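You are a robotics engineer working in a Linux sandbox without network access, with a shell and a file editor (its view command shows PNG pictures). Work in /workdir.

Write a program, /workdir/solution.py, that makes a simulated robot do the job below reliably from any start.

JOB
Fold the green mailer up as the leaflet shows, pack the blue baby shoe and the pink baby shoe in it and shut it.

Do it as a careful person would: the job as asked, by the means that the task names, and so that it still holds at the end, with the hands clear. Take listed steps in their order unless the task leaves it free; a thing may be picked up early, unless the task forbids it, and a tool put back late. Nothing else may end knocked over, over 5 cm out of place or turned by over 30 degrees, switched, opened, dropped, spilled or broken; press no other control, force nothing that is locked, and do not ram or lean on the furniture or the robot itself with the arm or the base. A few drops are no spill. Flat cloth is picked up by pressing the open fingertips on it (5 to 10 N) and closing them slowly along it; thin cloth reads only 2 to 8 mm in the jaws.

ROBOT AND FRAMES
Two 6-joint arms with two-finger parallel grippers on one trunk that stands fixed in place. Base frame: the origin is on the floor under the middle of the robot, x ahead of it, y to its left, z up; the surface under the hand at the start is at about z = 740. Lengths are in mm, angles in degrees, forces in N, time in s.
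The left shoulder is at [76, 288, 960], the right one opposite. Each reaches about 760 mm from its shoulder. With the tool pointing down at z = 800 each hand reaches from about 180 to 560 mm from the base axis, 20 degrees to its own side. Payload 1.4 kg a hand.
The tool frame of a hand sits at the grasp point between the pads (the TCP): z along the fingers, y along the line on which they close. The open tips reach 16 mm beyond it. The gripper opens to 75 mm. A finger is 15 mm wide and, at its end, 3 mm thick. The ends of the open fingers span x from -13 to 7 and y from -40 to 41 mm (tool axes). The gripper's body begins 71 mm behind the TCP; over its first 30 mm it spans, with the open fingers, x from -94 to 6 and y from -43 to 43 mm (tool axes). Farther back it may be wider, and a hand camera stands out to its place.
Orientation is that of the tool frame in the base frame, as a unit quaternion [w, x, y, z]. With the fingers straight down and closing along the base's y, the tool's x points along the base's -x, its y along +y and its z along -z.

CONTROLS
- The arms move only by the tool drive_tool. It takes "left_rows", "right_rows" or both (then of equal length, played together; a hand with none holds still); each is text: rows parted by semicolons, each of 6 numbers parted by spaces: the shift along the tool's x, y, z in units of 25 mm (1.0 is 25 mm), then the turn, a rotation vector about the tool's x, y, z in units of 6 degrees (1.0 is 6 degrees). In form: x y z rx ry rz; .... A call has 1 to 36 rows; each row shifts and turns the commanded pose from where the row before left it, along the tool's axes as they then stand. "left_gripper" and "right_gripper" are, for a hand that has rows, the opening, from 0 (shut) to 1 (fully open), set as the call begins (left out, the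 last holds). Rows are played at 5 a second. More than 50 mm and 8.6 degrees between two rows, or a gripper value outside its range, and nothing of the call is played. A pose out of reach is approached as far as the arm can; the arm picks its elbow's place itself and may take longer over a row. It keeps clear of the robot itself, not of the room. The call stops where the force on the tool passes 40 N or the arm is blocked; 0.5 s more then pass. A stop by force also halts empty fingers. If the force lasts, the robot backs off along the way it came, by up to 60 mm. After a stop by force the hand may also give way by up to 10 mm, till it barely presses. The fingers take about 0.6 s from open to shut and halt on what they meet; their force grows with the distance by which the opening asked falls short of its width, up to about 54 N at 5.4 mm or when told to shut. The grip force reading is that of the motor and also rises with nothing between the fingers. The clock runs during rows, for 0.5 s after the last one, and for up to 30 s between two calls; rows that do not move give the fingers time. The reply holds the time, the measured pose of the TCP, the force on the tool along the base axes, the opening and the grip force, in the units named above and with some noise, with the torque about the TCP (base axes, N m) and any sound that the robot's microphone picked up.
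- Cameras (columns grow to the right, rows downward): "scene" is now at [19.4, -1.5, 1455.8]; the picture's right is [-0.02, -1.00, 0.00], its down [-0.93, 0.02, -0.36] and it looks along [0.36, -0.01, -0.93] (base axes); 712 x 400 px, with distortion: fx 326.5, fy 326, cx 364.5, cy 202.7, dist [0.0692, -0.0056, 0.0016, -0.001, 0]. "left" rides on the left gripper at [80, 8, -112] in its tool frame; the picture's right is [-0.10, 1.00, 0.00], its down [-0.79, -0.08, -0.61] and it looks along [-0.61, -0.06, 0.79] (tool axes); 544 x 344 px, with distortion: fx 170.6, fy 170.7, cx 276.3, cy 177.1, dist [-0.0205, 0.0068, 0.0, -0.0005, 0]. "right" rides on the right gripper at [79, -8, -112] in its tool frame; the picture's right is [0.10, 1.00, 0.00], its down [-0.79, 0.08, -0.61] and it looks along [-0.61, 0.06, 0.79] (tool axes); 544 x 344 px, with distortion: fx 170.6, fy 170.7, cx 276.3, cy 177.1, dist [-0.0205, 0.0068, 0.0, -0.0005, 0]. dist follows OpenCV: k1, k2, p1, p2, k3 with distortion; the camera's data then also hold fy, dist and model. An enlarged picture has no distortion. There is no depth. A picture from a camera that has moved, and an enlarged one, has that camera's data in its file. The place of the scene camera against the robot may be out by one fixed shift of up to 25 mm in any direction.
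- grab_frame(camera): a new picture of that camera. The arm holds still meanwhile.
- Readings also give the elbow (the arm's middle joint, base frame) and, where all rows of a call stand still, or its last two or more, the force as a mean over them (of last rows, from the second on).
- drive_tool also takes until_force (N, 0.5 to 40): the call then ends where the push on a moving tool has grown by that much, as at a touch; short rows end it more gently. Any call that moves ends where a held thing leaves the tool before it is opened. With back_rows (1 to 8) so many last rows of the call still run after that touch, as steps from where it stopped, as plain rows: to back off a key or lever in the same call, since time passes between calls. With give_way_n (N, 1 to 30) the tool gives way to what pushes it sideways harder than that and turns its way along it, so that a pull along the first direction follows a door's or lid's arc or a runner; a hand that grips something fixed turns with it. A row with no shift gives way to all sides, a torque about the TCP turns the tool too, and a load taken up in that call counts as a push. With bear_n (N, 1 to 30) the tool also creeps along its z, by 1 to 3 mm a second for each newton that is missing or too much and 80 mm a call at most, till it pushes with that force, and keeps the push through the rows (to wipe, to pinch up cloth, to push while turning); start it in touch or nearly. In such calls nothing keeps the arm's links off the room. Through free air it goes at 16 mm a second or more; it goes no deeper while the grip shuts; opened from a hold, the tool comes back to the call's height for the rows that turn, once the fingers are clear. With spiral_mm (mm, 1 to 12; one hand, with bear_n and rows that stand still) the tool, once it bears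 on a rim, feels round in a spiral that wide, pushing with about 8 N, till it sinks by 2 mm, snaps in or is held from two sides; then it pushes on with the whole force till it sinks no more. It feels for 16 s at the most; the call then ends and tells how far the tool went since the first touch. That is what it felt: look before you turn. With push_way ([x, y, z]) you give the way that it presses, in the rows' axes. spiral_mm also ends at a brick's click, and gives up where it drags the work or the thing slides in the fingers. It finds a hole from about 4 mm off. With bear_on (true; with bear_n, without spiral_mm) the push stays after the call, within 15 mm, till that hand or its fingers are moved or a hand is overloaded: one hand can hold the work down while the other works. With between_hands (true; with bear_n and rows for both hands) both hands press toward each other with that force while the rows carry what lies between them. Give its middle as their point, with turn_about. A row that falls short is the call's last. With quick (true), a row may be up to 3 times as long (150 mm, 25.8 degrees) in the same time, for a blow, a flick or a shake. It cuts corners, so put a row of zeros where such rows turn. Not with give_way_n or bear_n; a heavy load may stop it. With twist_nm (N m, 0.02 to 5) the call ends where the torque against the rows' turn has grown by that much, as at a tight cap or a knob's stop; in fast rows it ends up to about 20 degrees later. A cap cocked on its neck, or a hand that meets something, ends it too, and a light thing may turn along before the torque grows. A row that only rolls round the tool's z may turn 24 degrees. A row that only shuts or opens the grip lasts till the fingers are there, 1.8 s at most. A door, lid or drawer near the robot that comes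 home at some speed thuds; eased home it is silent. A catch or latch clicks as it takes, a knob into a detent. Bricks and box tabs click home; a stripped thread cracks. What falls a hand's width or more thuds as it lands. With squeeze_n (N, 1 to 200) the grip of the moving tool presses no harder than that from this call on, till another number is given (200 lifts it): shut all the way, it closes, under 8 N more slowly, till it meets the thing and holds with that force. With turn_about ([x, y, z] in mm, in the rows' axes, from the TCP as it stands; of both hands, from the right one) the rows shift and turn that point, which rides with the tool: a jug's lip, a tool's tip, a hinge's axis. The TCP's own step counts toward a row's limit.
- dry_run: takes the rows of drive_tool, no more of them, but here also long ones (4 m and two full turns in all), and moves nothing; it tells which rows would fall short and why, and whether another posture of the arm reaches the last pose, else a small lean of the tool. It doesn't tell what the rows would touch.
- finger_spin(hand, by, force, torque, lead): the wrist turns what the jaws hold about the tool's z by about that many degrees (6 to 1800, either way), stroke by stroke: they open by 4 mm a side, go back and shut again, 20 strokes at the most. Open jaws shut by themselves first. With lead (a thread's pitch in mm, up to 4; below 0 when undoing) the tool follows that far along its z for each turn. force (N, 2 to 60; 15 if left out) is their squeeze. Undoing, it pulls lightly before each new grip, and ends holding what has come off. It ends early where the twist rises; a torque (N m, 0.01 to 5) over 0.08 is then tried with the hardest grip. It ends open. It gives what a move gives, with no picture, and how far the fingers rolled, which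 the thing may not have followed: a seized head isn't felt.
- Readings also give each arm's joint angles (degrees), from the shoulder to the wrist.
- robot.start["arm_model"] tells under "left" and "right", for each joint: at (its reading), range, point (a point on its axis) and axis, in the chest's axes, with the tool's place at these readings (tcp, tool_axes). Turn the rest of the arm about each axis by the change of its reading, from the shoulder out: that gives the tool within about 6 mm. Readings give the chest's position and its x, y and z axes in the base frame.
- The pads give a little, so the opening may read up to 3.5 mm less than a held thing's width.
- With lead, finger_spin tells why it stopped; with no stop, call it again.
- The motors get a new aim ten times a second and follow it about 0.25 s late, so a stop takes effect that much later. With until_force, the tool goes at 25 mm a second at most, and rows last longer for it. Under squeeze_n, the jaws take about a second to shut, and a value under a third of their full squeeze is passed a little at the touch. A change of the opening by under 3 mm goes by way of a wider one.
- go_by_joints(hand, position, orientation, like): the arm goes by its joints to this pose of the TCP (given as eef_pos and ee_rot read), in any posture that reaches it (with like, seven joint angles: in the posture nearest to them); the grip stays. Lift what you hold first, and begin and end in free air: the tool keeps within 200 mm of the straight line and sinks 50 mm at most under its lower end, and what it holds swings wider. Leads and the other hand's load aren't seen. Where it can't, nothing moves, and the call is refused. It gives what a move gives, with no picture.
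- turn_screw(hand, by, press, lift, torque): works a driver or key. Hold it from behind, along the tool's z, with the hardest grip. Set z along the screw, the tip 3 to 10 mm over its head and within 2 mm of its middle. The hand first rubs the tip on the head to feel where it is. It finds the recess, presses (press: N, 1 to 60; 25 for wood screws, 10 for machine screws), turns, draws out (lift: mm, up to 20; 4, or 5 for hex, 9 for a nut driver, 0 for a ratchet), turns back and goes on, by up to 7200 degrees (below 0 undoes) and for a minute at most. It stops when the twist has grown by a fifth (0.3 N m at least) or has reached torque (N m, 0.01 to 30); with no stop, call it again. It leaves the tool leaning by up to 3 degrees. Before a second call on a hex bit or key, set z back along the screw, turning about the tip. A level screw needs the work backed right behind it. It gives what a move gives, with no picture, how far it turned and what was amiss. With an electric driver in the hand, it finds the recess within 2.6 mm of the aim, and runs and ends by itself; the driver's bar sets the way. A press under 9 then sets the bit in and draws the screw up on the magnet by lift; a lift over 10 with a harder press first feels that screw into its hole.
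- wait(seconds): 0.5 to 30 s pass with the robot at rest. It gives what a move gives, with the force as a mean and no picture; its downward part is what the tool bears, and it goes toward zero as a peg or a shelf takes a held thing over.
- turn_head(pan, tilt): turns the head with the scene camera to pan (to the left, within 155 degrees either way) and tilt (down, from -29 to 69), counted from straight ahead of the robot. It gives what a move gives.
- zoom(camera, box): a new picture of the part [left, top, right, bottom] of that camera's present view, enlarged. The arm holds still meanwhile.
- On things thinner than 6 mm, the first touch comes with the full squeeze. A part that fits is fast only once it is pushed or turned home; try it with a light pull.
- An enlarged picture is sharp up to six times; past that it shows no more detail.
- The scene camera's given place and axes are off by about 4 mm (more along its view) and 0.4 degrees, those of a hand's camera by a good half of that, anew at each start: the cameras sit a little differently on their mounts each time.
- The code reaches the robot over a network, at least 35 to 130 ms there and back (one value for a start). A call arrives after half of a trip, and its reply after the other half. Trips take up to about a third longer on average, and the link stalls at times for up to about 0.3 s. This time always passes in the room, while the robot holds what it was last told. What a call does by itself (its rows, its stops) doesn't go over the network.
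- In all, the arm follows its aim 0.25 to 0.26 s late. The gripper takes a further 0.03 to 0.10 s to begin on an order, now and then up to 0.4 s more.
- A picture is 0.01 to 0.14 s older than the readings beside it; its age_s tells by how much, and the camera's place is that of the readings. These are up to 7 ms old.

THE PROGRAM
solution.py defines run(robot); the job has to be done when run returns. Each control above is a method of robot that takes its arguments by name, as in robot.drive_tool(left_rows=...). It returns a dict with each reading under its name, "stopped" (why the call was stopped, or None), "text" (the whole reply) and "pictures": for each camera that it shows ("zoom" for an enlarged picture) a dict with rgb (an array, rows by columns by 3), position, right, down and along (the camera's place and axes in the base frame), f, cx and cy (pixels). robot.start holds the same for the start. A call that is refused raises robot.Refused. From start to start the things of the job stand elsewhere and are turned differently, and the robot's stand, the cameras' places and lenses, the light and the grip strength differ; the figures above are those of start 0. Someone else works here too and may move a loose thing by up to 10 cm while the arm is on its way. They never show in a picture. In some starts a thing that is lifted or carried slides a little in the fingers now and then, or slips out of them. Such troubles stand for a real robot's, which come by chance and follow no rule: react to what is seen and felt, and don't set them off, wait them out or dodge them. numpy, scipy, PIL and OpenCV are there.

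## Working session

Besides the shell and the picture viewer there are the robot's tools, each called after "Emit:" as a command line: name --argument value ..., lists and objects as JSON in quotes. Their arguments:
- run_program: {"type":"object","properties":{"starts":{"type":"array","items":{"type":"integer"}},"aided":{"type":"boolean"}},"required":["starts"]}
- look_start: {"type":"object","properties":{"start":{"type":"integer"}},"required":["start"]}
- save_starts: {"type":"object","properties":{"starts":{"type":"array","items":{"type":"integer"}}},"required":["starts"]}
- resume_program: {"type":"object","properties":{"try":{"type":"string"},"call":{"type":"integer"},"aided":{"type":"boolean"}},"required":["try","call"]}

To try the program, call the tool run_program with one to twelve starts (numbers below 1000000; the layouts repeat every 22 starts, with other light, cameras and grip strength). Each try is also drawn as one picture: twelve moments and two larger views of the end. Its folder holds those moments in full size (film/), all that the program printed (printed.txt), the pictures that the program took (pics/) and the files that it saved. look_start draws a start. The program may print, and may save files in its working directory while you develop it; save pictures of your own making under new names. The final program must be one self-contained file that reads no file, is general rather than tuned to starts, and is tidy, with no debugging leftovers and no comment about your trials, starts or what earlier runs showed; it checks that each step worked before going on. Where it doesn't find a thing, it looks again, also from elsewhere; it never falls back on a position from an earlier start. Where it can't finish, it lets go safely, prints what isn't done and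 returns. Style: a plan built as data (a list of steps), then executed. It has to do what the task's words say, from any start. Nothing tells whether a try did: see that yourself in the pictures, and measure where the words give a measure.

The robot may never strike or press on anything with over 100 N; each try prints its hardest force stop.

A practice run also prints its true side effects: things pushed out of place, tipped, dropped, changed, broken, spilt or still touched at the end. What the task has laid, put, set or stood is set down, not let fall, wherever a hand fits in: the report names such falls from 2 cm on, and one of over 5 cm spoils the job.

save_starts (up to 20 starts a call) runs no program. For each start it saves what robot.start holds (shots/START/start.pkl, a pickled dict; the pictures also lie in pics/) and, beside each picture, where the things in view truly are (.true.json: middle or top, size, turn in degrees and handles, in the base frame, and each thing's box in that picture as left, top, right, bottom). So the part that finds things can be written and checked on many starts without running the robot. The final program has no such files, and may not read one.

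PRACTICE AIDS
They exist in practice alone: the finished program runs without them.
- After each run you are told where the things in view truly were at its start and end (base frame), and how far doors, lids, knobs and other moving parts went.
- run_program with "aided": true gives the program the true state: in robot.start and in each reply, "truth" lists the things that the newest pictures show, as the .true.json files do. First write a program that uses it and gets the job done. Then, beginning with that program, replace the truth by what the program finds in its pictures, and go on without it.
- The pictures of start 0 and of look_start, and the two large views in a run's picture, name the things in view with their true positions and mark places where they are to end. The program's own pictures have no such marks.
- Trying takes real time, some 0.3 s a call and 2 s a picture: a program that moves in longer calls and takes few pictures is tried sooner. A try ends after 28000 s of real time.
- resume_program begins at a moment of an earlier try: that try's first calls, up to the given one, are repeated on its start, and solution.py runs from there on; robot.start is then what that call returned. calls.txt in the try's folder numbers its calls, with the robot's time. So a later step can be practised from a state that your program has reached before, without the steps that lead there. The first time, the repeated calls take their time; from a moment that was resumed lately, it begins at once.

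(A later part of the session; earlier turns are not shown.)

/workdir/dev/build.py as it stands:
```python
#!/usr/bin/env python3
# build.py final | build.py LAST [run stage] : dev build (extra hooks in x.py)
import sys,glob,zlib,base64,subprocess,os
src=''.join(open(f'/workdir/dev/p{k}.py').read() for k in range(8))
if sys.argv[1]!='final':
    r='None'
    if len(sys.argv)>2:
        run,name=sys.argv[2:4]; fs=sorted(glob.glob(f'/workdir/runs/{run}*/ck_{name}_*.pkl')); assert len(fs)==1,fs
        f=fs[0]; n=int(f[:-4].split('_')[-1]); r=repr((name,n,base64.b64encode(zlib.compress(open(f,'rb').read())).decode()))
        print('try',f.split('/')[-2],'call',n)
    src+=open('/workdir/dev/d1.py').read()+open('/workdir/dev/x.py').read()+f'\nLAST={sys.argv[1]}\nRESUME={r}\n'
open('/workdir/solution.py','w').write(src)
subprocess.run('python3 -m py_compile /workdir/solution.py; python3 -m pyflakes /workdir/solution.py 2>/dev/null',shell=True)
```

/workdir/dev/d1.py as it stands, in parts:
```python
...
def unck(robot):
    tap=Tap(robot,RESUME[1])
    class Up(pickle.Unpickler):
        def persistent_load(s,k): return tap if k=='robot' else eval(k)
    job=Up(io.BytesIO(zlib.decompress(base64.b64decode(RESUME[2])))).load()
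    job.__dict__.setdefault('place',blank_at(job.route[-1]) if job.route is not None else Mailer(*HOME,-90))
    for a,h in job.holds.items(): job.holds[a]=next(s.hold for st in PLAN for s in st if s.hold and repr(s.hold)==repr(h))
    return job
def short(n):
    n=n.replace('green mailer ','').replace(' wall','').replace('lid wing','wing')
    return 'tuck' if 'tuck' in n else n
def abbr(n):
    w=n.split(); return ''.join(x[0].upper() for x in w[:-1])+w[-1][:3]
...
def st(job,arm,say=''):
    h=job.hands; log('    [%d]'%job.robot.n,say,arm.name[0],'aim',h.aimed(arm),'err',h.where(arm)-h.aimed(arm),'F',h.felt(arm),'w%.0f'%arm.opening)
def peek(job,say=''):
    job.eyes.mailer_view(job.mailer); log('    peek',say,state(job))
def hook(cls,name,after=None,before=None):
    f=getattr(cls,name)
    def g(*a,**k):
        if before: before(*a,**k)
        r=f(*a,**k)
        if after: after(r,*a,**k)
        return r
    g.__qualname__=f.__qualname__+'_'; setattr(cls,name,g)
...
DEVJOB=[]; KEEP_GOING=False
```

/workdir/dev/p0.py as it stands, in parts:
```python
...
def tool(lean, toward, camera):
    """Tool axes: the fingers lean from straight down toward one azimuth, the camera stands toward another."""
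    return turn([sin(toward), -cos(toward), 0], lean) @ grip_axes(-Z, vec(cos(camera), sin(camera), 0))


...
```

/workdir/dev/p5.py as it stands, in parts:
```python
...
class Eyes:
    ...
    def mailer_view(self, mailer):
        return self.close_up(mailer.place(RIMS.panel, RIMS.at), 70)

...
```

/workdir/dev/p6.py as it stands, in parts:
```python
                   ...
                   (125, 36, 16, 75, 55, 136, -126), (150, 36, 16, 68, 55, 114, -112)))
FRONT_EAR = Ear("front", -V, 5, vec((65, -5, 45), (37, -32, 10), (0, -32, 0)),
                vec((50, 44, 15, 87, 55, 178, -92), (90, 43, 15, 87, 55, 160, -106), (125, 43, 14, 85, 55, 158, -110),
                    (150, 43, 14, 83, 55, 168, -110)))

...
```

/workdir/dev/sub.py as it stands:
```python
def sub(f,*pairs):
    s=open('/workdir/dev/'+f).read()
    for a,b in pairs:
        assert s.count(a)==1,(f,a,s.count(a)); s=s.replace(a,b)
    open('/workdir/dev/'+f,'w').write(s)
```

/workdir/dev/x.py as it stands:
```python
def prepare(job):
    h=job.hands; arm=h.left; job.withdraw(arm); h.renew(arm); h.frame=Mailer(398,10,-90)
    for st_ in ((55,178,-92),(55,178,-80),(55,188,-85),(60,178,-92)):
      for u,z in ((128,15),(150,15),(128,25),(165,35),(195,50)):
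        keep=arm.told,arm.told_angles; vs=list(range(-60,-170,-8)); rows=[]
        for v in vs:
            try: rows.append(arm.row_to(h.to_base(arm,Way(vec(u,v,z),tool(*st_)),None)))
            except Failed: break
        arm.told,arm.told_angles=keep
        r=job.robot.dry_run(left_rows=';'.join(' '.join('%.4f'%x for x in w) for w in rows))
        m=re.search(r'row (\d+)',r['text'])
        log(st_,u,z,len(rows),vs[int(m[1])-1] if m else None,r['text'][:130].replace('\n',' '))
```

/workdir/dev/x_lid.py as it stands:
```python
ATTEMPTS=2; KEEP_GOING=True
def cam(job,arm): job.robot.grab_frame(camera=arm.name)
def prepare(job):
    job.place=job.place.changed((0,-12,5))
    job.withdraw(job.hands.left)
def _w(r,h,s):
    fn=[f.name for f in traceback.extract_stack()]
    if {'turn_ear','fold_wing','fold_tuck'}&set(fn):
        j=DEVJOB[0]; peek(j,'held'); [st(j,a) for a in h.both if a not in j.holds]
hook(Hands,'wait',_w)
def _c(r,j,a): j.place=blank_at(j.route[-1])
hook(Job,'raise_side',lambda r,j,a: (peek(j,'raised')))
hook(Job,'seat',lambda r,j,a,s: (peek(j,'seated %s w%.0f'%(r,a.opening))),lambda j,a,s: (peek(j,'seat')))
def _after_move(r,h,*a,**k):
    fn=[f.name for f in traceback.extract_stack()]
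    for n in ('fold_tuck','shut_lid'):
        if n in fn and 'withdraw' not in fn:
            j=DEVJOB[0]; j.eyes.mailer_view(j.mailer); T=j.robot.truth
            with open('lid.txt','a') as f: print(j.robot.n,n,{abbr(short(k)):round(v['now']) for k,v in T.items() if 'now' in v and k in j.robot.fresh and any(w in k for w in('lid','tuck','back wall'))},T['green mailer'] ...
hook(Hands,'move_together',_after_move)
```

```bash
cd /workdir/runs; d=$(ls -d 086*); cat $d/log.txt | cut -c1-150
```

```text
(55, 178, -92) 128 15 14 -124 left hand would fall short: row 9, 10, 11, 12, 13, 14 (row 9: the arm would meet the robot's body; short by 6.0 mm and 0
(55, 178, -92) 150 15 14 -124 left hand would fall short: row 9, 10, 11, 12, 13, 14 (row 9: the arm would meet the robot's body; short by 6.0 mm and 0
(55, 178, -92) 128 25 14 -124 left hand would fall short: row 9, 10, 11, 12, 13, 14 (row 9: the arm would meet the robot's body; short by 5.0 mm and 0
(55, 178, -92) 165 35 14 -124 left hand would fall short: row 9, 10, 11, 12, 13, 14 (row 9: the arm would meet the robot's body; short by 5.0 mm and 0
(55, 178, -92) 195 50 14 -124 left hand would fall short: row 9, 10, 11, 12, 13, 14 (row 9: the arm would meet the robot's body; short by 3.0 mm and 0
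(55, 178, -80) 128 15 14 -124 left hand would fall short: row 9, 10, 11, 12, 13, 14 (row 9: the arm would meet the robot's body; short by 4.0 mm and 0
(55, 178, -80) 150 15 14 -124 left hand would fall short: row 9, 10, 11, 12, 13, 14 (row 9: the arm would meet the robot's body; short by 4.0 mm and 0
(55, 178, -80) 128 25 14 -124 left hand would fall short: row 9, 10, 11, 12, 13, 14 (row 9: the arm would meet the robot's body; short by 4.0 mm and 0
(55, 178, -80) 165 35 14 -124 left hand would fall short: row 9, 10, 11, 12, 13, 14 (row 9: the arm would meet the robot's body; short by 4.0 mm and 0
(55, 178, -80) 195 50 14 -124 left hand would fall short: row 9, 10, 11, 12, 13, 14 (row 9: the arm would meet the robot's body; short by 4.0 mm and 0
(55, 188, -85) 128 15 14 -148 left hand would fall short: row 12, 13, 14 (row 12: the arm would meet the robot's body; short by 9.0 mm and 0.0 degrees
(55, 188, -85) 150 15 14 -148 left hand would fall short: row 12, 13, 14 (row 12: the arm would meet the robot's body; short by 9.0 mm and 0.0 degrees
(55, 188, -85) 128 25 14 -148 left hand would fall short: row 12, 13, 14 (row 12: the arm would meet the robot's body; short by 9.0 mm and 0.0 degrees
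(55, 188, -85) 165 35 14 -148 left hand would fall short: row 12, 13, 14 (row 12: the arm would meet the robot's body; short by 9.0 mm and 0.0 degrees
(55, 188, -85) 195 50 14 -148 left hand would fall short: row 12, 13, 14 (row 12: the arm would meet the robot's body; short by 5.0 mm and 0.0 degrees
(60, 178, -92) 128 15 14 -124 left hand would fall short: row 9, 10, 11, 12, 13, 14 (row 9: the arm would meet the robot's body; short by 6.0 mm and 0
(60, 178, -92) 150 15 14 -124 left hand would fall short: row 9, 10, 11, 12, 13, 14 (row 9: the arm would meet the robot's body; short by 6.0 mm and 0
(60, 178, -92) 128 25 14 -124 left hand would fall short: row 9, 10, 11, 12, 13, 14 (row 9: the arm would meet the robot's body; short by 6.0 mm and 0
(60, 178, -92) 165 35 14 -124 left hand would fall short: row 9, 10, 11, 12, 13, 14 (row 9: the arm would meet the robot's body; short by 6.0 mm and 0
(60, 178, -92) 195 50 14 -124 left hand would fall short: row 9, 10, 11, 12, 13, 14 (row 9: the arm would meet the robot's body; short by 6.0 mm and 0
```

```bash
cd /workdir/dev
python3 - <<'E'
from sub import sub
sub('p6.py',('''vec((65, -5, 45), (37, -32, 10), (0, -32, 0)),
                vec((50, 44, 15, 87, 55, 178, -92), (90, 43, 15, 87, 55, 160, -106), (125, 43, 14, 85, 55, 158, -110),
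                    (150, 43, 14, 83, 55, 168, -110)))''','''vec((65, 0, 45), (37, -27, 10), (0, -27, 0)),
                vec((-10, 44, 15, 87, 55, 190, -85), (45, 44, 15, 87, 55, 178, -92), (90, 43, 15, 87, 55, 160, -106),
                    (125, 43, 14, 85, 55, 158, -110), (150, 43, 14, 83, 55, 168, -110)))'''))
E
cp x_lid.py x.py; sed -i '/job.place=job.place.changed/d' x.py; ./build.py None 080_start17 11
```

```text
try 080_start17 call 277
```

Emit:
resume_program --try "080_start17" --call 277 --aided true

```text
start 17: the program crashed; ended at 1072 s after 223 calls; force stops 0; side effects: none; picture: runs/087_start17/film.png
truly, at the start (base frame, mm): green mailer middle [486.0, 44.0, 741.0], turned 129.0 degrees; blue baby shoe middle [528.0, 386.0, 768.0], turned -147.0 degrees; green mailer inside top [483.0, 41.0, 743.0], turned 129.0 degrees; pink baby shoe middle [592.0, -239.0, 768.0], turned 32.0 degrees; yellow duster middle [455.0, -500.0, 757.0]; green mailer tuck flap middle [257.0, -141.0, 741.0], turned to -0.0 degrees (shut 90.0, open 0.0); green mailer left lid wing middle [397.0, -163.0, 741.0], turned to 0.0 degrees (shut 90.0, open 0.0); green mailer right inner wall middle [358.0, 203.0, 741.0], turned to 0.0 degrees (shut 90.0, open 0.0); green mailer right wall top middle [383.0, 172.0, 741.0], turned to 0.0 degrees (shut 90.0, open 0.0); green mailer lid middle [331.0, -82.0, 741.0], turned to -0.0 degrees (shut 90.0, open 0.0); green mailer left back ear middle [481.0, -107.0, 741.0], turned to 0.0 degrees (shut 90.0, open 0.0); green mailer right outer wall middle [408.0, 141.0, 741.0], turned to 0.0 degrees (shut 90.0, open 0.0)
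truly, at the end (base frame, mm): green mailer middle [404.0, 15.0, 741.0], turned -92.0 degrees; blue baby shoe middle [430.0, 13.0, 771.0], turned 85.0 degrees; green mailer inside top [408.0, 15.0, 743.0], turned -92.0 degrees; pink baby shoe middle [482.0, -342.0, 768.0], turned 0.0 degrees; green mailer left lid wing middle [489.0, 116.0, 876.0], turned to -2.7 degrees (shut 90.0, open 0.0); green mailer left wall top middle [407.0, 100.0, 815.0], turned to 79.1 degrees (shut 90.0, open 0.0); green mailer left outer wall middle [407.0, 103.0, 778.0], turned to 89.7 degrees (shut 90.0, open 0.0); green mailer left front ear middle [371.0, 101.0, 778.0], turned to 89.6 degrees (shut 90.0, open 0.0); green mailer left inner wall middle [407.0, 96.0, 780.0], turned to 100.2 degrees (shut 90.0, open 0.0); green mailer left back ear middle [446.0, 98.0, 780.0], turned to 89.5 degrees (shut 90.0, open 0.0); green mailer lid middle [483.0, 12.0, 876.0], turned to -1.0 degrees (shut 90.0, open 0.0); green mailer front wall middle [339.0, 17.0, 778.0], turned to 88.0 degrees (shut 90.0, open 0.0); green mailer tuck flap middle [495.0, 11.0, 971.0], turned to 0.1 degrees (shut 90.0, open 0.0); green mailer back wall middle [472.0, 12.0, 778.0], turned to 84.0 degrees (shut 90.0, open 0.0); yellow duster middle [455.0, -500.0, 757.0]; green mailer right wall top middle [401.0, -70.0, 815.0], turned to 77.1 degrees (shut 90.0, open 0.0)
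truly, parts that move: green mailer tuck flap turns from 90 (shut) to 0 (open) degrees: -0 at the start, -0 to 0.2 on the way, 0.1 at the end; green mailer left lid wing turns from 90 (shut) to 0 (open) degrees: 0 at the start, -12.7 to 19.7 on the way, -2.7 at the end; green mailer right inner wall turns from 90 (shut) to 0 (open) degrees: 0 at the start, 0 to 134.5 on the way, 102.2 at the end; green mailer right wall top turns from 90 (shut) to 0 (open) degrees: 0 at the start, 0 to 80.1 on the way, 77.1 at the end; green mailer lid turns from 90 (shut) to 0 (open) degrees: -0 at the start, -4.8 to 0.8 on the way, -1 at the end; green mailer left back ear turns from 90 (shut) to 0 (open) degrees: 0 at the start, -1.2 to 146.9 on the way, 89.5 at the end; green mailer right outer wall turns from 90 (shut) to 0 (open) degrees: 0 at the start, -0.1 to 90.4 on the way, 89.7 at the end; green mailer right back ear turns from 90 (shut) to 0 (open) degrees: -1.2 at the start, -1.2 to 146.7 on the way, 89.6 at the end
Traceback (most recent call last):
  File "solution.py", line 1802, in run
    if not run_stage(job,stage):
           ~~~~~~~~~^^^^^^^^^^^
  File "solution.py", line 1704, in run_stage
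    carry_out(job, step)
    ~~~~~~~~~^^^^^^^^^^^
  File "solution.py", line 1781, in carry_out
    try: _carry_out(job,step)
         ~~~~~~~~~~^^^^^^^^^^
  File "solution.py", line 1690, in carry_out
    step.work[0](job, arm, *step.work[1:])
    ~~~~~~~~~~~~^^^^^^^^^^^^^^^^^^^^^^^^^^
  File "solution.py", line 1525, in pack
    self.packed.add(colour)
    ^^^^^^^^^^^^^^^
AttributeError: 'dict' object has no attribute 'add'
```

```bash
cd /workdir/runs; d=$(ls -d 087*); cat $d/log.txt | cut -c1-220; cat $d/lid.txt
```

```text
    peek held [281 567s] 407,21,269 d(5,7,1) bac=84/64 RBear=-5/-1 LBear=-5/146
    [281]  l aim [54.  50.9 22.4] err [1.5 1.6 3.4] F [ 0.4 -0.6 -1.3] w0
fold the left back ear in [285 575s] 406,24,268 d(4,10,-0) bac=64/64 LBear=88/146 Lwin=24/19
stand the back wall upright [291 595s] 406,24,268 d(4,10,-0) bac=85/83 Lwin=19/19
    peek held [295 619s] 406,24,268 d(5,10,-0) fro=87/80 LFear=-10/153 LBear=88/86
    [295]  l aim [ 47.7 -42.2  16.7] err [ 0.  -1.1  0.1] F [0.6 0.3 1.6] w0
fold the left front ear in [299 626s] 405,24,268 d(4,10,-0) fro=82/80 LFear=88/153
    peek held [312 670s] 405,24,268 d(4,10,-0) bac=84/63 RBear=-5/147 LFear=88/92
    [312]  r aim [54.  50.9 22.4] err [-2.9  1.5  2.3] F [ 0.5  0.6 -0.9] w0
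fold the right back ear in [316 678s] 405,24,268 d(4,10,-0) bac=64/64 RBear=100/147 Lwin=24/19
stand the back wall upright [331 714s] 405,24,268 d(4,10,-0) bac=83/84 RBear=100/87
    peek held [343 752s] 405,24,268 d(4,10,-0) RFear=-8/156
    [343]  r aim [ 47.7 -42.2  16.7] err [-1.1 -2.1  1. ] F [ 0.2 -0.1  1.5] w0
fold the right front ear in [347 759s] 405,24,268 d(4,10,-0) RFear=91/156
stand the back wall upright [361 797s] 405,24,268 d(4,10,-0) RFear=91/93
stand the front wall upright [367 822s] 405,24,268 d(4,10,-0) fro=87/88 Lwin=22/19
    peek raised [386 864s] 405,24,268 d(4,10,-0) RBear=100/90 Rout=0/90 Rtop=0/16 Rinn=14/74
    peek seat [402 888s] 405,24,268 d(4,9,-0) Rtop=0/12 Rinn=14/134
    peek seated True w9 [414 902s] 405,24,268 d(3,9,-0) RFear=91/90 Rtop=0/80 Rinn=14/100
fold the right wall over the ears  [418 908s] 406,24,268 d(4,9,0) RBear=90/90 Rout=89/90 Rtop=90/79 Rinn=88/100
lay the left wing back [434 953s] 407,26,268 d(4,10,-0) Lwin=0/19
    peek raised [445 980s] 407,26,268 d(3,10,-0) LBear=88/90 Lwin=0/-3 Lout=0/90 Ltop=0/14 Linn=14/79
    peek seat [453 990s] 407,26,268 d(3,11,-0) Ltop=0/11 Linn=14/137
    peek seated True w9 [463 1002s] 407,26,268 d(2,12,-0) Ltop=0/80 Linn=14/100
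fold the left wall over the ears u [467 1008s] 409,24,267 d(4,10,-1) Lout=90/90 Ltop=90/79 Linn=90/100
  picked [478.  384.3 740. ] 182 [476.0, 383.0, 768.0]
    [486]  l aim [363.7  51.1  33. ] err [ 0.1  0.9 -5.6] F [-0.3  0.5 -2.5] w35
  set down [411.9  36.9 853.6]cat: 087_start17/lid.txt: No such file or directory
```

```bash
cd /workdir/dev; python3 - <<'E'
from sub import sub
sub('d1.py',("    for a,h in job.holds.items()","    job.packed=set(job.packed)\n    for a,h in job.holds.items()"))
E
cat > x.py <<'E'
ATTEMPTS=3; KEEP_GOING=True
def _w(r,h,s):
    fn=[f.name for f in traceback.extract_stack()]
    if {'fold_wing'}&set(fn):
        j=DEVJOB[0]; peek(j,'held'); [st(j,a) for a in h.both if a not in j.holds]
hook(Hands,'wait',_w)
def _after_move(r,h,*a,**k):
    fn=[f.name for f in traceback.extract_stack()]
    for n in ('fold_tuck','shut_lid'):
        if n in fn and 'withdraw' not in fn:
            j=DEVJOB[0]; j.eyes.mailer_view(j.mailer); T=j.robot.truth
            with open('lid.txt','a') as f: print(j.robot.n,n,{abbr(short(k)):round(v['now']) for k,v in T.items() if 'now' in v and k in j.robot.fresh and any(w in k for w in('lid','tuck','back wall'))},T['green mailer']['centre'][:2],T['green mailer']['yaw'],file=f)
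hook(Hands,'move_together',_after_move)
_run_stage=run_stage
def run_stage(job,stage):
    global ATTEMPTS
    ATTEMPTS=2 if PLAN.index(stage)>=17 else 4
    return _run_stage(job,stage)
E
sed -i 's/ATTEMPTS=2 if PLAN.index(stage)>=17 else 4/ATTEMPTS=2 if [s is stage for s in PLAN].index(True)>=17 else 4/' x.py; ./build.py None
```

```text
(no output)
```

Emit:
run_program --starts '[6,7,10,11,15,16,18,19,20,21]' --aided true

```text
start 6: the program ran to its end; ended at 1422 s after 689 calls; force stops 0; side effects: none; picture: runs/088_start6/film.png
truly, at the start (base frame, mm): green mailer middle [443.0, 74.0, 741.0], turned -155.0 degrees; blue baby shoe middle [455.0, 422.0, 768.0], turned 132.0 degrees; green mailer inside top [445.0, 70.0, 743.0], turned -155.0 degrees; pink baby shoe middle [340.0, -368.0, 768.0], turned 80.0 degrees; green mailer front wall middle [400.0, 165.0, 741.0], turned to 0.0 degrees (shut 90.0, open 0.0); green mailer right front ear middle [298.0, 115.0, 741.0], turned to -0.0 degrees (shut 90.0, open 0.0); yellow duster middle [355.0, -550.0, 757.0]; green mailer left front ear middle [504.0, 212.0, 741.0], turned to -0.0 degrees (shut 90.0, open 0.0); green mailer right outer wall middle [330.0, 21.0, 741.0], turned to 0.0 degrees (shut 90.0, open 0.0); green mailer right wall top middle [294.0, 4.0, 741.0], turned to 0.0 degrees (shut 90.0, open 0.0); green mailer left outer wall middle [556.0, 127.0, 741.0], turned to 0.0 degrees (shut 90.0, open 0.0); green mailer right inner wall middle [258.0, -13.0, 741.0], turned to 0.0 degrees (shut 90.0, open 0.0); green mailer left wall top middle [592.0, 144.0, 741.0], turned to 0.0 degrees (shut 90.0, open 0.0); green mailer back wall middle [486.0, -17.0, 741.0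], turned to -0.0 degrees (shut 90.0, open 0.0); green mailer right back ear middle [382.0, -64.0, 741.0], turned to 0.0 degrees (shut 90.0, open 0.0); green mailer left inner wall middle [628.0, 161.0, 741.0], turned to 0.0 degrees (shut 90.0, open 0.0)
truly, at the end (base frame, mm): green mailer middle [422.0, -2.0, 741.0], turned -81.0 degrees; blue baby shoe middle [448.0, 0.0, 771.0], turned 97.0 degrees; green mailer inside top [426.0, -2.0, 743.0], turned -81.0 degrees; pink baby shoe middle [403.0, -6.0, 771.0], turned -84.0 degrees; yellow duster middle [355.0, -550.0, 757.0]; green mailer left lid wing middle [453.0, 83.0, 877.0], turned to 85.4 degrees (shut 90.0, open 0.0); green mailer left wall top middle [409.0, 82.0, 815.0], turned to 77.3 degrees (shut 90.0, open 0.0); green mailer left front ear middle [371.0, 76.0, 780.0], turned to 89.5 degrees (shut 90.0, open 0.0); green mailer right front ear middle [397.0, -92.0, 780.0], turned to 89.6 degrees (shut 90.0, open 0.0); green mailer left outer wall middle [409.0, 85.0, 778.0], turned to 89.7 degrees (shut 90.0, open 0.0); green mailer right wall top middle [436.0, -86.0, 815.0], turned to 74.8 degrees (shut 90.0, open 0.0); green mailer left inner wall middle [410.0, 78.0, 780.0], turned to 102.0 degrees (shut 90.0, open 0.0); green mailer right lid wing middle [479.0, -79.0, 877.0], turned to 73.6 degrees (shut 90.0, open 0.0); green mailer left back ear middle [447.0, 88.0, 779.0], turned to 89.6 degrees (shut 90.0, open 0.0); green mailer right outer wall middle [436.0, -90.0, 778.0], turned to 89.8 degrees (shut 90.0, open 0.0)
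truly, parts that move: green mailer front wall turns from 90 (shut) to 0 (open) degrees: 0 at the start, 0 to 147.9 on the way, 83.9 at the end; green mailer right front ear turns from 90 (shut) to 0 (open) degrees: -0 at the start, -27.5 to 155.8 on the way, 89.6 at the end; green mailer left front ear turns from 90 (shut) to 0 (open) degrees: -0 at the start, -27.5 to 153.6 on the way, 89.5 at the end; green mailer right outer wall turns from 90 (shut) to 0 (open) degrees: 0 at the start, -0.1 to 91 on the way, 89.8 at the end; green mailer right wall top turns from 90 (shut) to 0 (open) degrees: 0 at the start, -0.1 to 80.1 on the way, 74.8 at the end; green mailer left outer wall turns from 90 (shut) to 0 (open) degrees: 0 at the start, -0.1 to 90.5 on the way, 89.7 at the end; green mailer right inner wall turns from 90 (shut) to 0 (open) degrees: 0 at the start, 0 to 131.4 on the way, 104.4 at the end; green mailer left wall top turns from 90 (shut) to 0 (open) degrees: 0 at the start, -0.2 to 80.2 on the way, 77.3 at the end
Trouble in the step 'lift the edge of the left inner flap': it measures left inner 2 degrees.
Trouble in the step 'lift the edge of the front flap': it measures front 6 degrees.
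Trouble in the step 'fold the tuck': it measures tuck 0 degrees.
Trouble in the step 'fold the tuck': it measures tuck 0 degrees.
gave up at 19
Trouble in the step 'shut the lid': it measures lid 8 degrees.
Trouble in the step 'shut the lid': it measures lid 8 degrees.
gave up at 20

start 7: the program ran to its end; ended at 1517 s after 768 calls; force stops 0; side effects: none; picture: runs/088_start7/film.png
truly, at the start (base frame, mm): green mailer middle [407.0, 171.0, 741.0], turned -70.0 degrees; blue baby shoe middle [365.0, 456.0, 768.0], turned 163.0 degrees; green mailer inside top [411.0, 173.0, 743.0], turned -70.0 degrees; pink baby shoe middle [502.0, -261.0, 768.0], turned -174.0 degrees; green mailer left wall top middle [351.0, 326.0, 741.0], turned to 0.0 degrees (shut 90.0, open 0.0); green mailer left inner wall middle [337.0, 363.0, 741.0], turned to 0.0 degrees (shut 90.0, open 0.0); green mailer left outer wall middle [364.0, 289.0, 741.0], turned to 0.0 degrees (shut 90.0, open 0.0); green mailer left front ear middle [275.0, 244.0, 741.0], turned to -0.0 degrees (shut 90.0, open 0.0); green mailer left back ear middle [461.0, 312.0, 741.0], turned to 0.0 degrees (shut 90.0, open 0.0); yellow duster middle [405.0, -550.0, 757.0]; green mailer front wall middle [313.0, 137.0, 741.0], turned to 0.0 degrees (shut 90.0, open 0.0); green mailer back wall middle [502.0, 206.0, 741.0], turned to -0.0 degrees (shut 90.0, open 0.0); green mailer left lid wing middle [559.0, 338.0, 741.0], turned to 0.0 degrees (shut 90.0, open 0.0); green mailer lid middle [595.0, 239.0, 741.0], turned to -0.0 degrees (shut 90.0, open 0.0); green mailer right front ear middle [353.0, 30.0, 741.0], turned to -0.0 degrees (shut 90.0, open 0.0); green mailer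 right outer wall middle [450.0, 54.0, 741.0], turned to 0.0 degrees (shut 90.0, open 0.0)
truly, at the end (base frame, mm): green mailer middle [404.0, 17.0, 741.0], turned -88.0 degrees; blue baby shoe middle [430.0, 20.0, 771.0], turned -88.0 degrees; green mailer inside top [408.0, 17.0, 743.0], turned -88.0 degrees; pink baby shoe middle [382.0, 23.0, 771.0], turned -90.0 degrees; yellow duster middle [405.0, -550.0, 757.0]; green mailer left wall top middle [400.0, 102.0, 815.0], turned to 76.9 degrees (shut 90.0, open 0.0); green mailer left lid wing middle [446.0, 98.0, 879.0], turned to 85.4 degrees (shut 90.0, open 0.0); green mailer left front ear middle [363.0, 101.0, 778.0], turned to 89.6 degrees (shut 90.0, open 0.0); green mailer left outer wall middle [400.0, 106.0, 778.0], turned to 89.7 degrees (shut 90.0, open 0.0); green mailer left inner wall middle [400.0, 99.0, 780.0], turned to 102.4 degrees (shut 90.0, open 0.0); green mailer right lid wing middle [457.0, -72.0, 879.0], turned to 58.4 degrees (shut 90.0, open 0.0); green mailer left back ear middle [437.0, 104.0, 779.0], turned to 89.6 degrees (shut 90.0, open 0.0); green mailer right wall top middle [407.0, -68.0, 815.0], turned to 75.1 degrees (shut 90.0, open 0.0); green mailer right front ear middle [371.0, -69.0, 778.0], turned to 89.6 degrees (shut 90.0, open 0.0)
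truly, parts that move: green mailer left wall top turns from 90 (shut) to 0 (open) degrees: 0 at the start, -0.3 to 80.3 on the way, 76.9 at the end; green mailer left inner wall turns from 90 (shut) to 0 (open) degrees: 0 at the start, 0 to 137.4 on the way, 102.4 at the end; green mailer left outer wall turns from 90 (shut) to 0 (open) degrees: 0 at the start, -0.1 to 90.4 on the way, 89.7 at the end; green mailer left front ear turns from 90 (shut) to 0 (open) degrees: -0 at the start, -22.9 to 156.1 on the way, 89.6 at the end; green mailer left back ear turns from 90 (shut) to 0 (open) degrees: 0 at the start, -16.3 to 146.8 on the way, 89.6 at the end; green mailer front wall turns from 90 (shut) to 0 (open) degrees: 0 at the start, 0 to 146.4 on the way, 87.4 at the end; green mailer back wall turns from 90 (shut) to 0 (open) degrees: -0 at the start, -0.1 to 143.6 on the way, 86.2 at the end; green mailer left lid wing turns from 90 (shut) to 0 (open) degrees: 0 at the start, -9.3 to 144.7 on the way, 85.4 at the end
Trouble in the step 'lift the edge of the left inner flap': it measures left inner 2 degrees.
Trouble in the step 'lift the edge of the front flap': it measures front 6 degrees.
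Trouble in the step 'pack the blue shoe': the fingers shut beside the blue shoe.
Trouble in the step 'pack the blue shoe': the thing slipped out of the fingers.
Trouble in the step 'fold the tuck': it measures tuck 0 degrees.
Trouble in the step 'fold the tuck': it measures tuck 3 degrees.
gave up at 19
Trouble in the step 'shut the lid': it measures lid 2 degrees.
Trouble in the step 'shut the lid': it measures lid 2 degrees.
gave up at 20

start 10: the program ran to its end; ended at 1441 s after 674 calls; force stops 0; side effects: none; picture: runs/088_start10/film.png
truly, at the start (base frame, mm): green mailer middle [354.0, 1.0, 741.0], turned -72.0 degrees; blue baby shoe middle [371.0, 321.0, 768.0], turned -153.0 degrees; green mailer inside top [358.0, 2.0, 743.0], turned -72.0 degrees; pink baby shoe middle [318.0, -359.0, 768.0], turned -20.0 degrees; green mailer right wall top middle [403.0, -157.0, 741.0], turned to 0.0 degrees (shut 90.0, open 0.0); green mailer right inner wall middle [415.0, -194.0, 741.0], turned to 0.0 degrees (shut 90.0, open 0.0); green mailer right front ear middle [293.0, -138.0, 741.0], turned to -0.0 degrees (shut 90.0, open 0.0); green mailer right outer wall middle [391.0, -119.0, 741.0], turned to 0.0 degrees (shut 90.0, open 0.0); green mailer left front ear middle [225.0, 79.0, 741.0], turned to -0.0 degrees (shut 90.0, open 0.0); green mailer left outer wall middle [316.0, 120.0, 741.0], turned to 0.0 degrees (shut 90.0, open 0.0); green mailer left wall top middle [304.0, 158.0, 741.0], turned to 0.0 degrees (shut 90.0, open 0.0); green mailer right back ear middle [483.0, -78.0, 741.0], turned to 0.0 degrees (shut 90.0, open 0.0); green mailer front wall middle [258.0, -29.0, 741.0], turned to 0.0 degrees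 (shut 90.0, open 0.0); green mailer left inner wall middle [292.0, 195.0, 741.0], turned to 0.0 degrees (shut 90.0, open 0.0); green mailer left back ear middle [414.0, 139.0, 741.0], turned to 0.0 degrees (shut 90.0, open 0.0); green mailer back wall middle [450.0, 31.0, 741.0], turned to -0.0 degrees (shut 90.0, open 0.0)
truly, at the end (base frame, mm): green mailer middle [408.0, 9.0, 741.0], turned -87.0 degrees; blue baby shoe middle [433.0, 9.0, 771.0], turned 90.0 degrees; green mailer inside top [412.0, 10.0, 743.0], turned -87.0 degrees; pink baby shoe middle [382.0, 9.0, 771.0], turned 91.0 degrees; yellow duster middle [355.0, -550.0, 757.0]; green mailer left wall top middle [403.0, 94.0, 815.0], turned to 77.2 degrees (shut 90.0, open 0.0); green mailer left lid wing middle [449.0, 93.0, 879.0], turned to 81.7 degrees (shut 90.0, open 0.0); green mailer left front ear middle [367.0, 92.0, 778.0], turned to 89.6 degrees (shut 90.0, open 0.0); green mailer left outer wall middle [403.0, 98.0, 778.0], turned to 89.7 degrees (shut 90.0, open 0.0); green mailer right wall top middle [412.0, -76.0, 815.0], turned to 75.1 degrees (shut 90.0, open 0.0); green mailer right front ear middle [375.0, -78.0, 778.0], turned to 89.6 degrees (shut 90.0, open 0.0); green mailer right lid wing middle [458.0, -74.0, 879.0], turned to 72.1 degrees (shut 90.0, open 0.0); green mailer left inner wall middle [403.0, 91.0, 780.0], turned to 102.1 degrees (shut 90.0, open 0.0); green mailer right outer wall middle [412.0, -79.0, 778.0], turned to 89.8 degrees (shut 90.0, open 0.0); green mailer left back ear middle [441.0, 96.0, 779.0], turned to 89.6 degrees (shut 90.0, open 0.0)
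truly, parts that move: green mailer right wall top turns from 90 (shut) to 0 (open) degrees: 0 at the start, -0.2 to 80.1 on the way, 75.1 at the end; green mailer right inner wall turns from 90 (shut) to 0 (open) degrees: 0 at the start, 0 to 137.5 on the way, 104.2 at the end; green mailer right front ear turns from 90 (shut) to 0 (open) degrees: -0 at the start, -22.7 to 156.5 on the way, 89.6 at the end; green mailer right outer wall turns from 90 (shut) to 0 (open) degrees: 0 at the start, -0.1 to 90.4 on the way, 89.8 at the end; green mailer left front ear turns from 90 (shut) to 0 (open) degrees: -0 at the start, -22.7 to 155.7 on the way, 89.6 at the end; green mailer left outer wall turns from 90 (shut) to 0 (open) degrees: 0 at the start, -0.1 to 90.4 on the way, 89.7 at the end; green mailer left wall top turns from 90 (shut) to 0 (open) degrees: 0 at the start, -0.3 to 80.2 on the way, 77.2 at the end; green mailer right back ear turns from 90 (shut) to 0 (open) degrees: 0 at the start, -17.6 to 148 on the way, 89.6 at the end
Trouble in the step 'lift the edge of the front flap': it measures front 3 degrees.
Trouble in the step 'fold the tuck': it measures tuck 0 degrees.
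Trouble in the step 'fold the tuck': it measures tuck 9 degrees.
gave up at 19
Trouble in the step 'shut the lid': it measures lid 1 degrees.
Trouble in the step 'shut the lid': it measures lid 1 degrees.
gave up at 20

start 11: the program ran to its end; ended at 1328 s after 644 calls; force stops 1, the hardest at 40 N; side effects: none; picture: runs/088_start11/film.png
truly, at the start (base frame, mm): green mailer middle [498.0, -157.0, 741.0], turned 18.0 degrees; blue baby shoe middle [412.0, 362.0, 768.0], turned -112.0 degrees; green mailer inside top [497.0, -154.0, 743.0], turned 18.0 degrees; pink baby shoe middle [400.0, -449.0, 768.0], turned 103.0 degrees; green mailer left wall top middle [341.0, -208.0, 741.0], turned to 0.0 degrees (shut 90.0, open 0.0); green mailer left outer wall middle [379.0, -196.0, 741.0], turned to -0.0 degrees (shut 90.0, open 0.0); green mailer left inner wall middle [304.0, -220.0, 741.0], turned to 0.0 degrees (shut 90.0, open 0.0); green mailer left front ear middle [420.0, -287.0, 741.0], turned to -0.0 degrees (shut 90.0, open 0.0); green mailer left back ear middle [359.0, -98.0, 741.0], turned to 0.0 degrees (shut 90.0, open 0.0); green mailer front wall middle [529.0, -253.0, 741.0], turned to 0.0 degrees (shut 90.0, open 0.0); green mailer back wall middle [467.0, -62.0, 741.0], turned to -0.0 degrees (shut 90.0, open 0.0); green mailer left lid wing middle [337.0, 1.0, 741.0], turned to 0.0 degrees (shut 90.0, open 0.0); green mailer right front ear middle [637.0, -217.0, 741.0], turned to -0.0 degrees (shut 90.0, open 0.0); green mailer right outer wall middle [617.0, -119.0, 741.0], turned to 0.0 degrees (shut 90.0, open 0.0); green mailer lid middle [437.0, 33.0, 741.0], turned to -0.0 degrees (shut 90.0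, open 0.0); green mailer right back ear middle [576.0, -28.0, 741.0], turned to 0.0 degrees (shut 90.0, open 0.0)
truly, at the end (base frame, mm): green mailer middle [407.0, 13.0, 741.0], turned -93.0 degrees; blue baby shoe middle [432.0, 11.0, 771.0], turned 91.0 degrees; green mailer inside top [411.0, 13.0, 743.0], turned -93.0 degrees; pink baby shoe middle [387.0, 15.0, 771.0], turned -92.0 degrees; yellow duster middle [455.0, -600.0, 757.0]; green mailer left wall top middle [411.0, 99.0, 815.0], turned to 77.2 degrees (shut 90.0, open 0.0); green mailer left front ear middle [375.0, 100.0, 777.0], turned to 89.6 degrees (shut 90.0, open 0.0); green mailer left lid wing middle [463.0, 90.0, 880.0], turned to 85.3 degrees (shut 90.0, open 0.0); green mailer left outer wall middle [411.0, 102.0, 778.0], turned to 89.7 degrees (shut 90.0, open 0.0); green mailer left inner wall middle [411.0, 95.0, 780.0], turned to 102.1 degrees (shut 90.0, open 0.0); green mailer left back ear middle [450.0, 97.0, 780.0], turned to 89.6 degrees (shut 90.0, open 0.0); green mailer right wall top middle [403.0, -72.0, 815.0], turned to 75.6 degrees (shut 90.0, open 0.0); green mailer right lid wing middle [455.0, -70.0, 880.0], turned to 82.6 degrees (shut 90.0, open 0.0); green mailer right front ear middle [367.0, -70.0, 777.0], turned to 89.6 degrees (shut 90.0, open 0.0); green mailer right outer wall middle [403.0, -75.0, 778.0], turned to 89.8 degrees (shut 90.0, open 0.0)
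truly, parts that move: green mailer left wall top turns from 90 (shut) to 0 (open) degrees: 0 at the start, -0.2 to 80.2 on the way, 77.2 at the end; green mailer left outer wall turns from 90 (shut) to 0 (open) degrees: -0 at the start, -0.1 to 90.4 on the way, 89.7 at the end; green mailer left inner wall turns from 90 (shut) to 0 (open) degrees: 0 at the start, 0 to 135.4 on the way, 102.1 at the end; green mailer left front ear turns from 90 (shut) to 0 (open) degrees: -0 at the start, -27.8 to 157 on the way, 89.6 at the end; green mailer left back ear turns from 90 (shut) to 0 (open) degrees: 0 at the start, -17.6 to 151.9 on the way, 89.6 at the end; green mailer front wall turns from 90 (shut) to 0 (open) degrees: 0 at the start, 0 to 148.2 on the way, 88.7 at the end; green mailer back wall turns from 90 (shut) to 0 (open) degrees: -0 at the start, -0.1 to 144 on the way, 83.7 at the end; green mailer left lid wing turns from 90 (shut) to 0 (open) degrees: 0 at the start, -10 to 143.7 on the way, 85.3 at the end
Trouble in the step 'lift the edge of the right inner flap': it measures right inner 2 degrees.
Trouble in the step 'lift the back wall': a move was cut short (stopped in row 6 (left hand): the force on the tool passed its limit at 40 N (the readings are from after the stop); the commanded pose is now the measured one).
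Trouble in the step 'fold the tuck': the left hand cannot reach [522. 121. 792.].
Trouble in the step 'fold the tuck': the left hand cannot reach [521. 122. 792.].
gave up at 19
Trouble in the step 'shut the lid': the left hand cannot reach [521. 122. 792.].
Trouble in the step 'shut the lid': the left hand cannot reach [521. 122. 792.].
gave up at 20

start 15: the program ran to its end; ended at 1461 s after 793 calls; force stops 0; side effects: none; picture: runs/088_start15/film.png
truly, at the start (base frame, mm): green mailer middle [443.0, -108.0, 741.0], turned 10.0 degrees; blue baby shoe middle [425.0, 320.0, 768.0], turned 151.0 degrees; green mailer inside top [442.0, -104.0, 743.0], turned 10.0 degrees; pink baby shoe middle [412.0, -431.0, 768.0], turned -132.0 degrees; green mailer left front ear middle [347.0, -225.0, 741.0], turned to -0.0 degrees (shut 90.0, open 0.0); green mailer left wall top middle [280.0, -136.0, 741.0], turned to 0.0 degrees (shut 90.0, open 0.0); green mailer left outer wall middle [320.0, -129.0, 741.0], turned to 0.0 degrees (shut 90.0, open 0.0); green mailer left inner wall middle [242.0, -142.0, 741.0], turned to 0.0 degrees (shut 90.0, open 0.0); green mailer front wall middle [460.0, -207.0, 741.0], turned to 0.0 degrees (shut 90.0, open 0.0); green mailer tuck flap middle [393.0, 182.0, 741.0], turned to -0.0 degrees (shut 90.0, open 0.0); green mailer left back ear middle [314.0, -29.0, 741.0], turned to 0.0 degrees (shut 90.0, open 0.0); green mailer back wall middle [426.0, -9.0, 741.0], turned to -0.0 degrees (shut 90.0, open 0.0); green mailer right front ear middle [572.0, -187.0, 741.0], turned to -0.0 degrees (shut 90.0, open 0.0); green mailer right outer wall middle [566.0, -87.0, 741.0], turned to 0.0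 degrees (shut 90.0, open 0.0); green mailer left lid wing middle [306.0, 71.0, 741.0], turned to 0.0 degrees (shut 90.0, open 0.0); green mailer lid middle [409.0, 89.0, 741.0], turned to -0.0 degrees (shut 90.0, open 0.0)
truly, at the end (base frame, mm): green mailer middle [379.0, 7.0, 742.0], turned -96.0 degrees; blue baby shoe middle [444.0, 373.0, 768.0], turned 179.0 degrees; green mailer inside top [383.0, 6.0, 743.0], turned -96.0 degrees; pink baby shoe middle [412.0, -431.0, 768.0], turned -132.0 degrees; yellow duster middle [355.0, -600.0, 757.0]; green mailer right inner wall middle [360.0, -193.0, 762.0], turned to 19.4 degrees (shut 90.0, open 0.0); green mailer left inner wall middle [399.0, 209.0, 751.0], turned to 13.7 degrees (shut 90.0, open 0.0); green mailer right wall top middle [363.0, -157.0, 747.0], turned to 0.7 degrees (shut 90.0, open 0.0); green mailer left wall top middle [395.0, 171.0, 742.0], turned to 1.2 degrees (shut 90.0, open 0.0); green mailer right lid wing middle [451.0, -105.0, 876.0], turned to -1.3 degrees (shut 90.0, open 0.0); green mailer right outer wall middle [367.0, -118.0, 744.0], turned to 4.3 degrees (shut 90.0, open 0.0); green mailer left lid wing middle [460.0, 102.0, 878.0], turned to 21.4 degrees (shut 90.0, open 0.0); green mailer left outer wall middle [391.0, 131.0, 742.0], turned to -0.0 degrees (shut 90.0, open 0.0); green mailer left front ear middle [351.0, 94.0, 778.0], turned to 92.4 degrees (shut 90.0, open 0.0); green mailer right front ear middle [334.0, -76.0, 778.0], turned to 86.3 degrees (shut 90.0, open 0.0); green mailer right back ear middle [410.0, -84.0, 780.0], turned to 85.0 degrees (shut 90.0, open 0.0)
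truly, parts that move: green mailer left front ear turns from 90 (shut) to 0 (open) degrees: -0 at the start, -22.4 to 155.9 on the way, 92.4 at the end; green mailer left wall top turns from 90 (shut) to 0 (open) degrees: 0 at the start, -0.1 to 12.9 on the way, 1.2 at the end; green mailer left outer wall turns from 90 (shut) to 0 (open) degrees: 0 at the start, -0.1 to 3.1 on the way, -0 at the end; green mailer left inner wall turns from 90 (shut) to 0 (open) degrees: 0 at the start, 0 to 38.2 on the way, 13.7 at the end; green mailer front wall turns from 90 (shut) to 0 (open) degrees: 0 at the start, 0 to 146.2 on the way, 87.3 at the end; green mailer tuck flap turns from 90 (shut) to 0 (open) degrees: -0 at the start, -0 to 0.2 on the way, 0.1 at the end; green mailer left back ear turns from 90 (shut) to 0 (open) degrees: 0 at the start, -17.7 to 145.3 on the way, 85.5 at the end; green mailer back wall turns from 90 (shut) to 0 (open) degrees: -0 at the start, -0.1 to 144 on the way, 83.3 at the end
Trouble in the step 'lift the edge of the right inner flap': it measures right inner 2 degrees.
Trouble in the step 'lift the edge of the front flap': it measures front 6 degrees.
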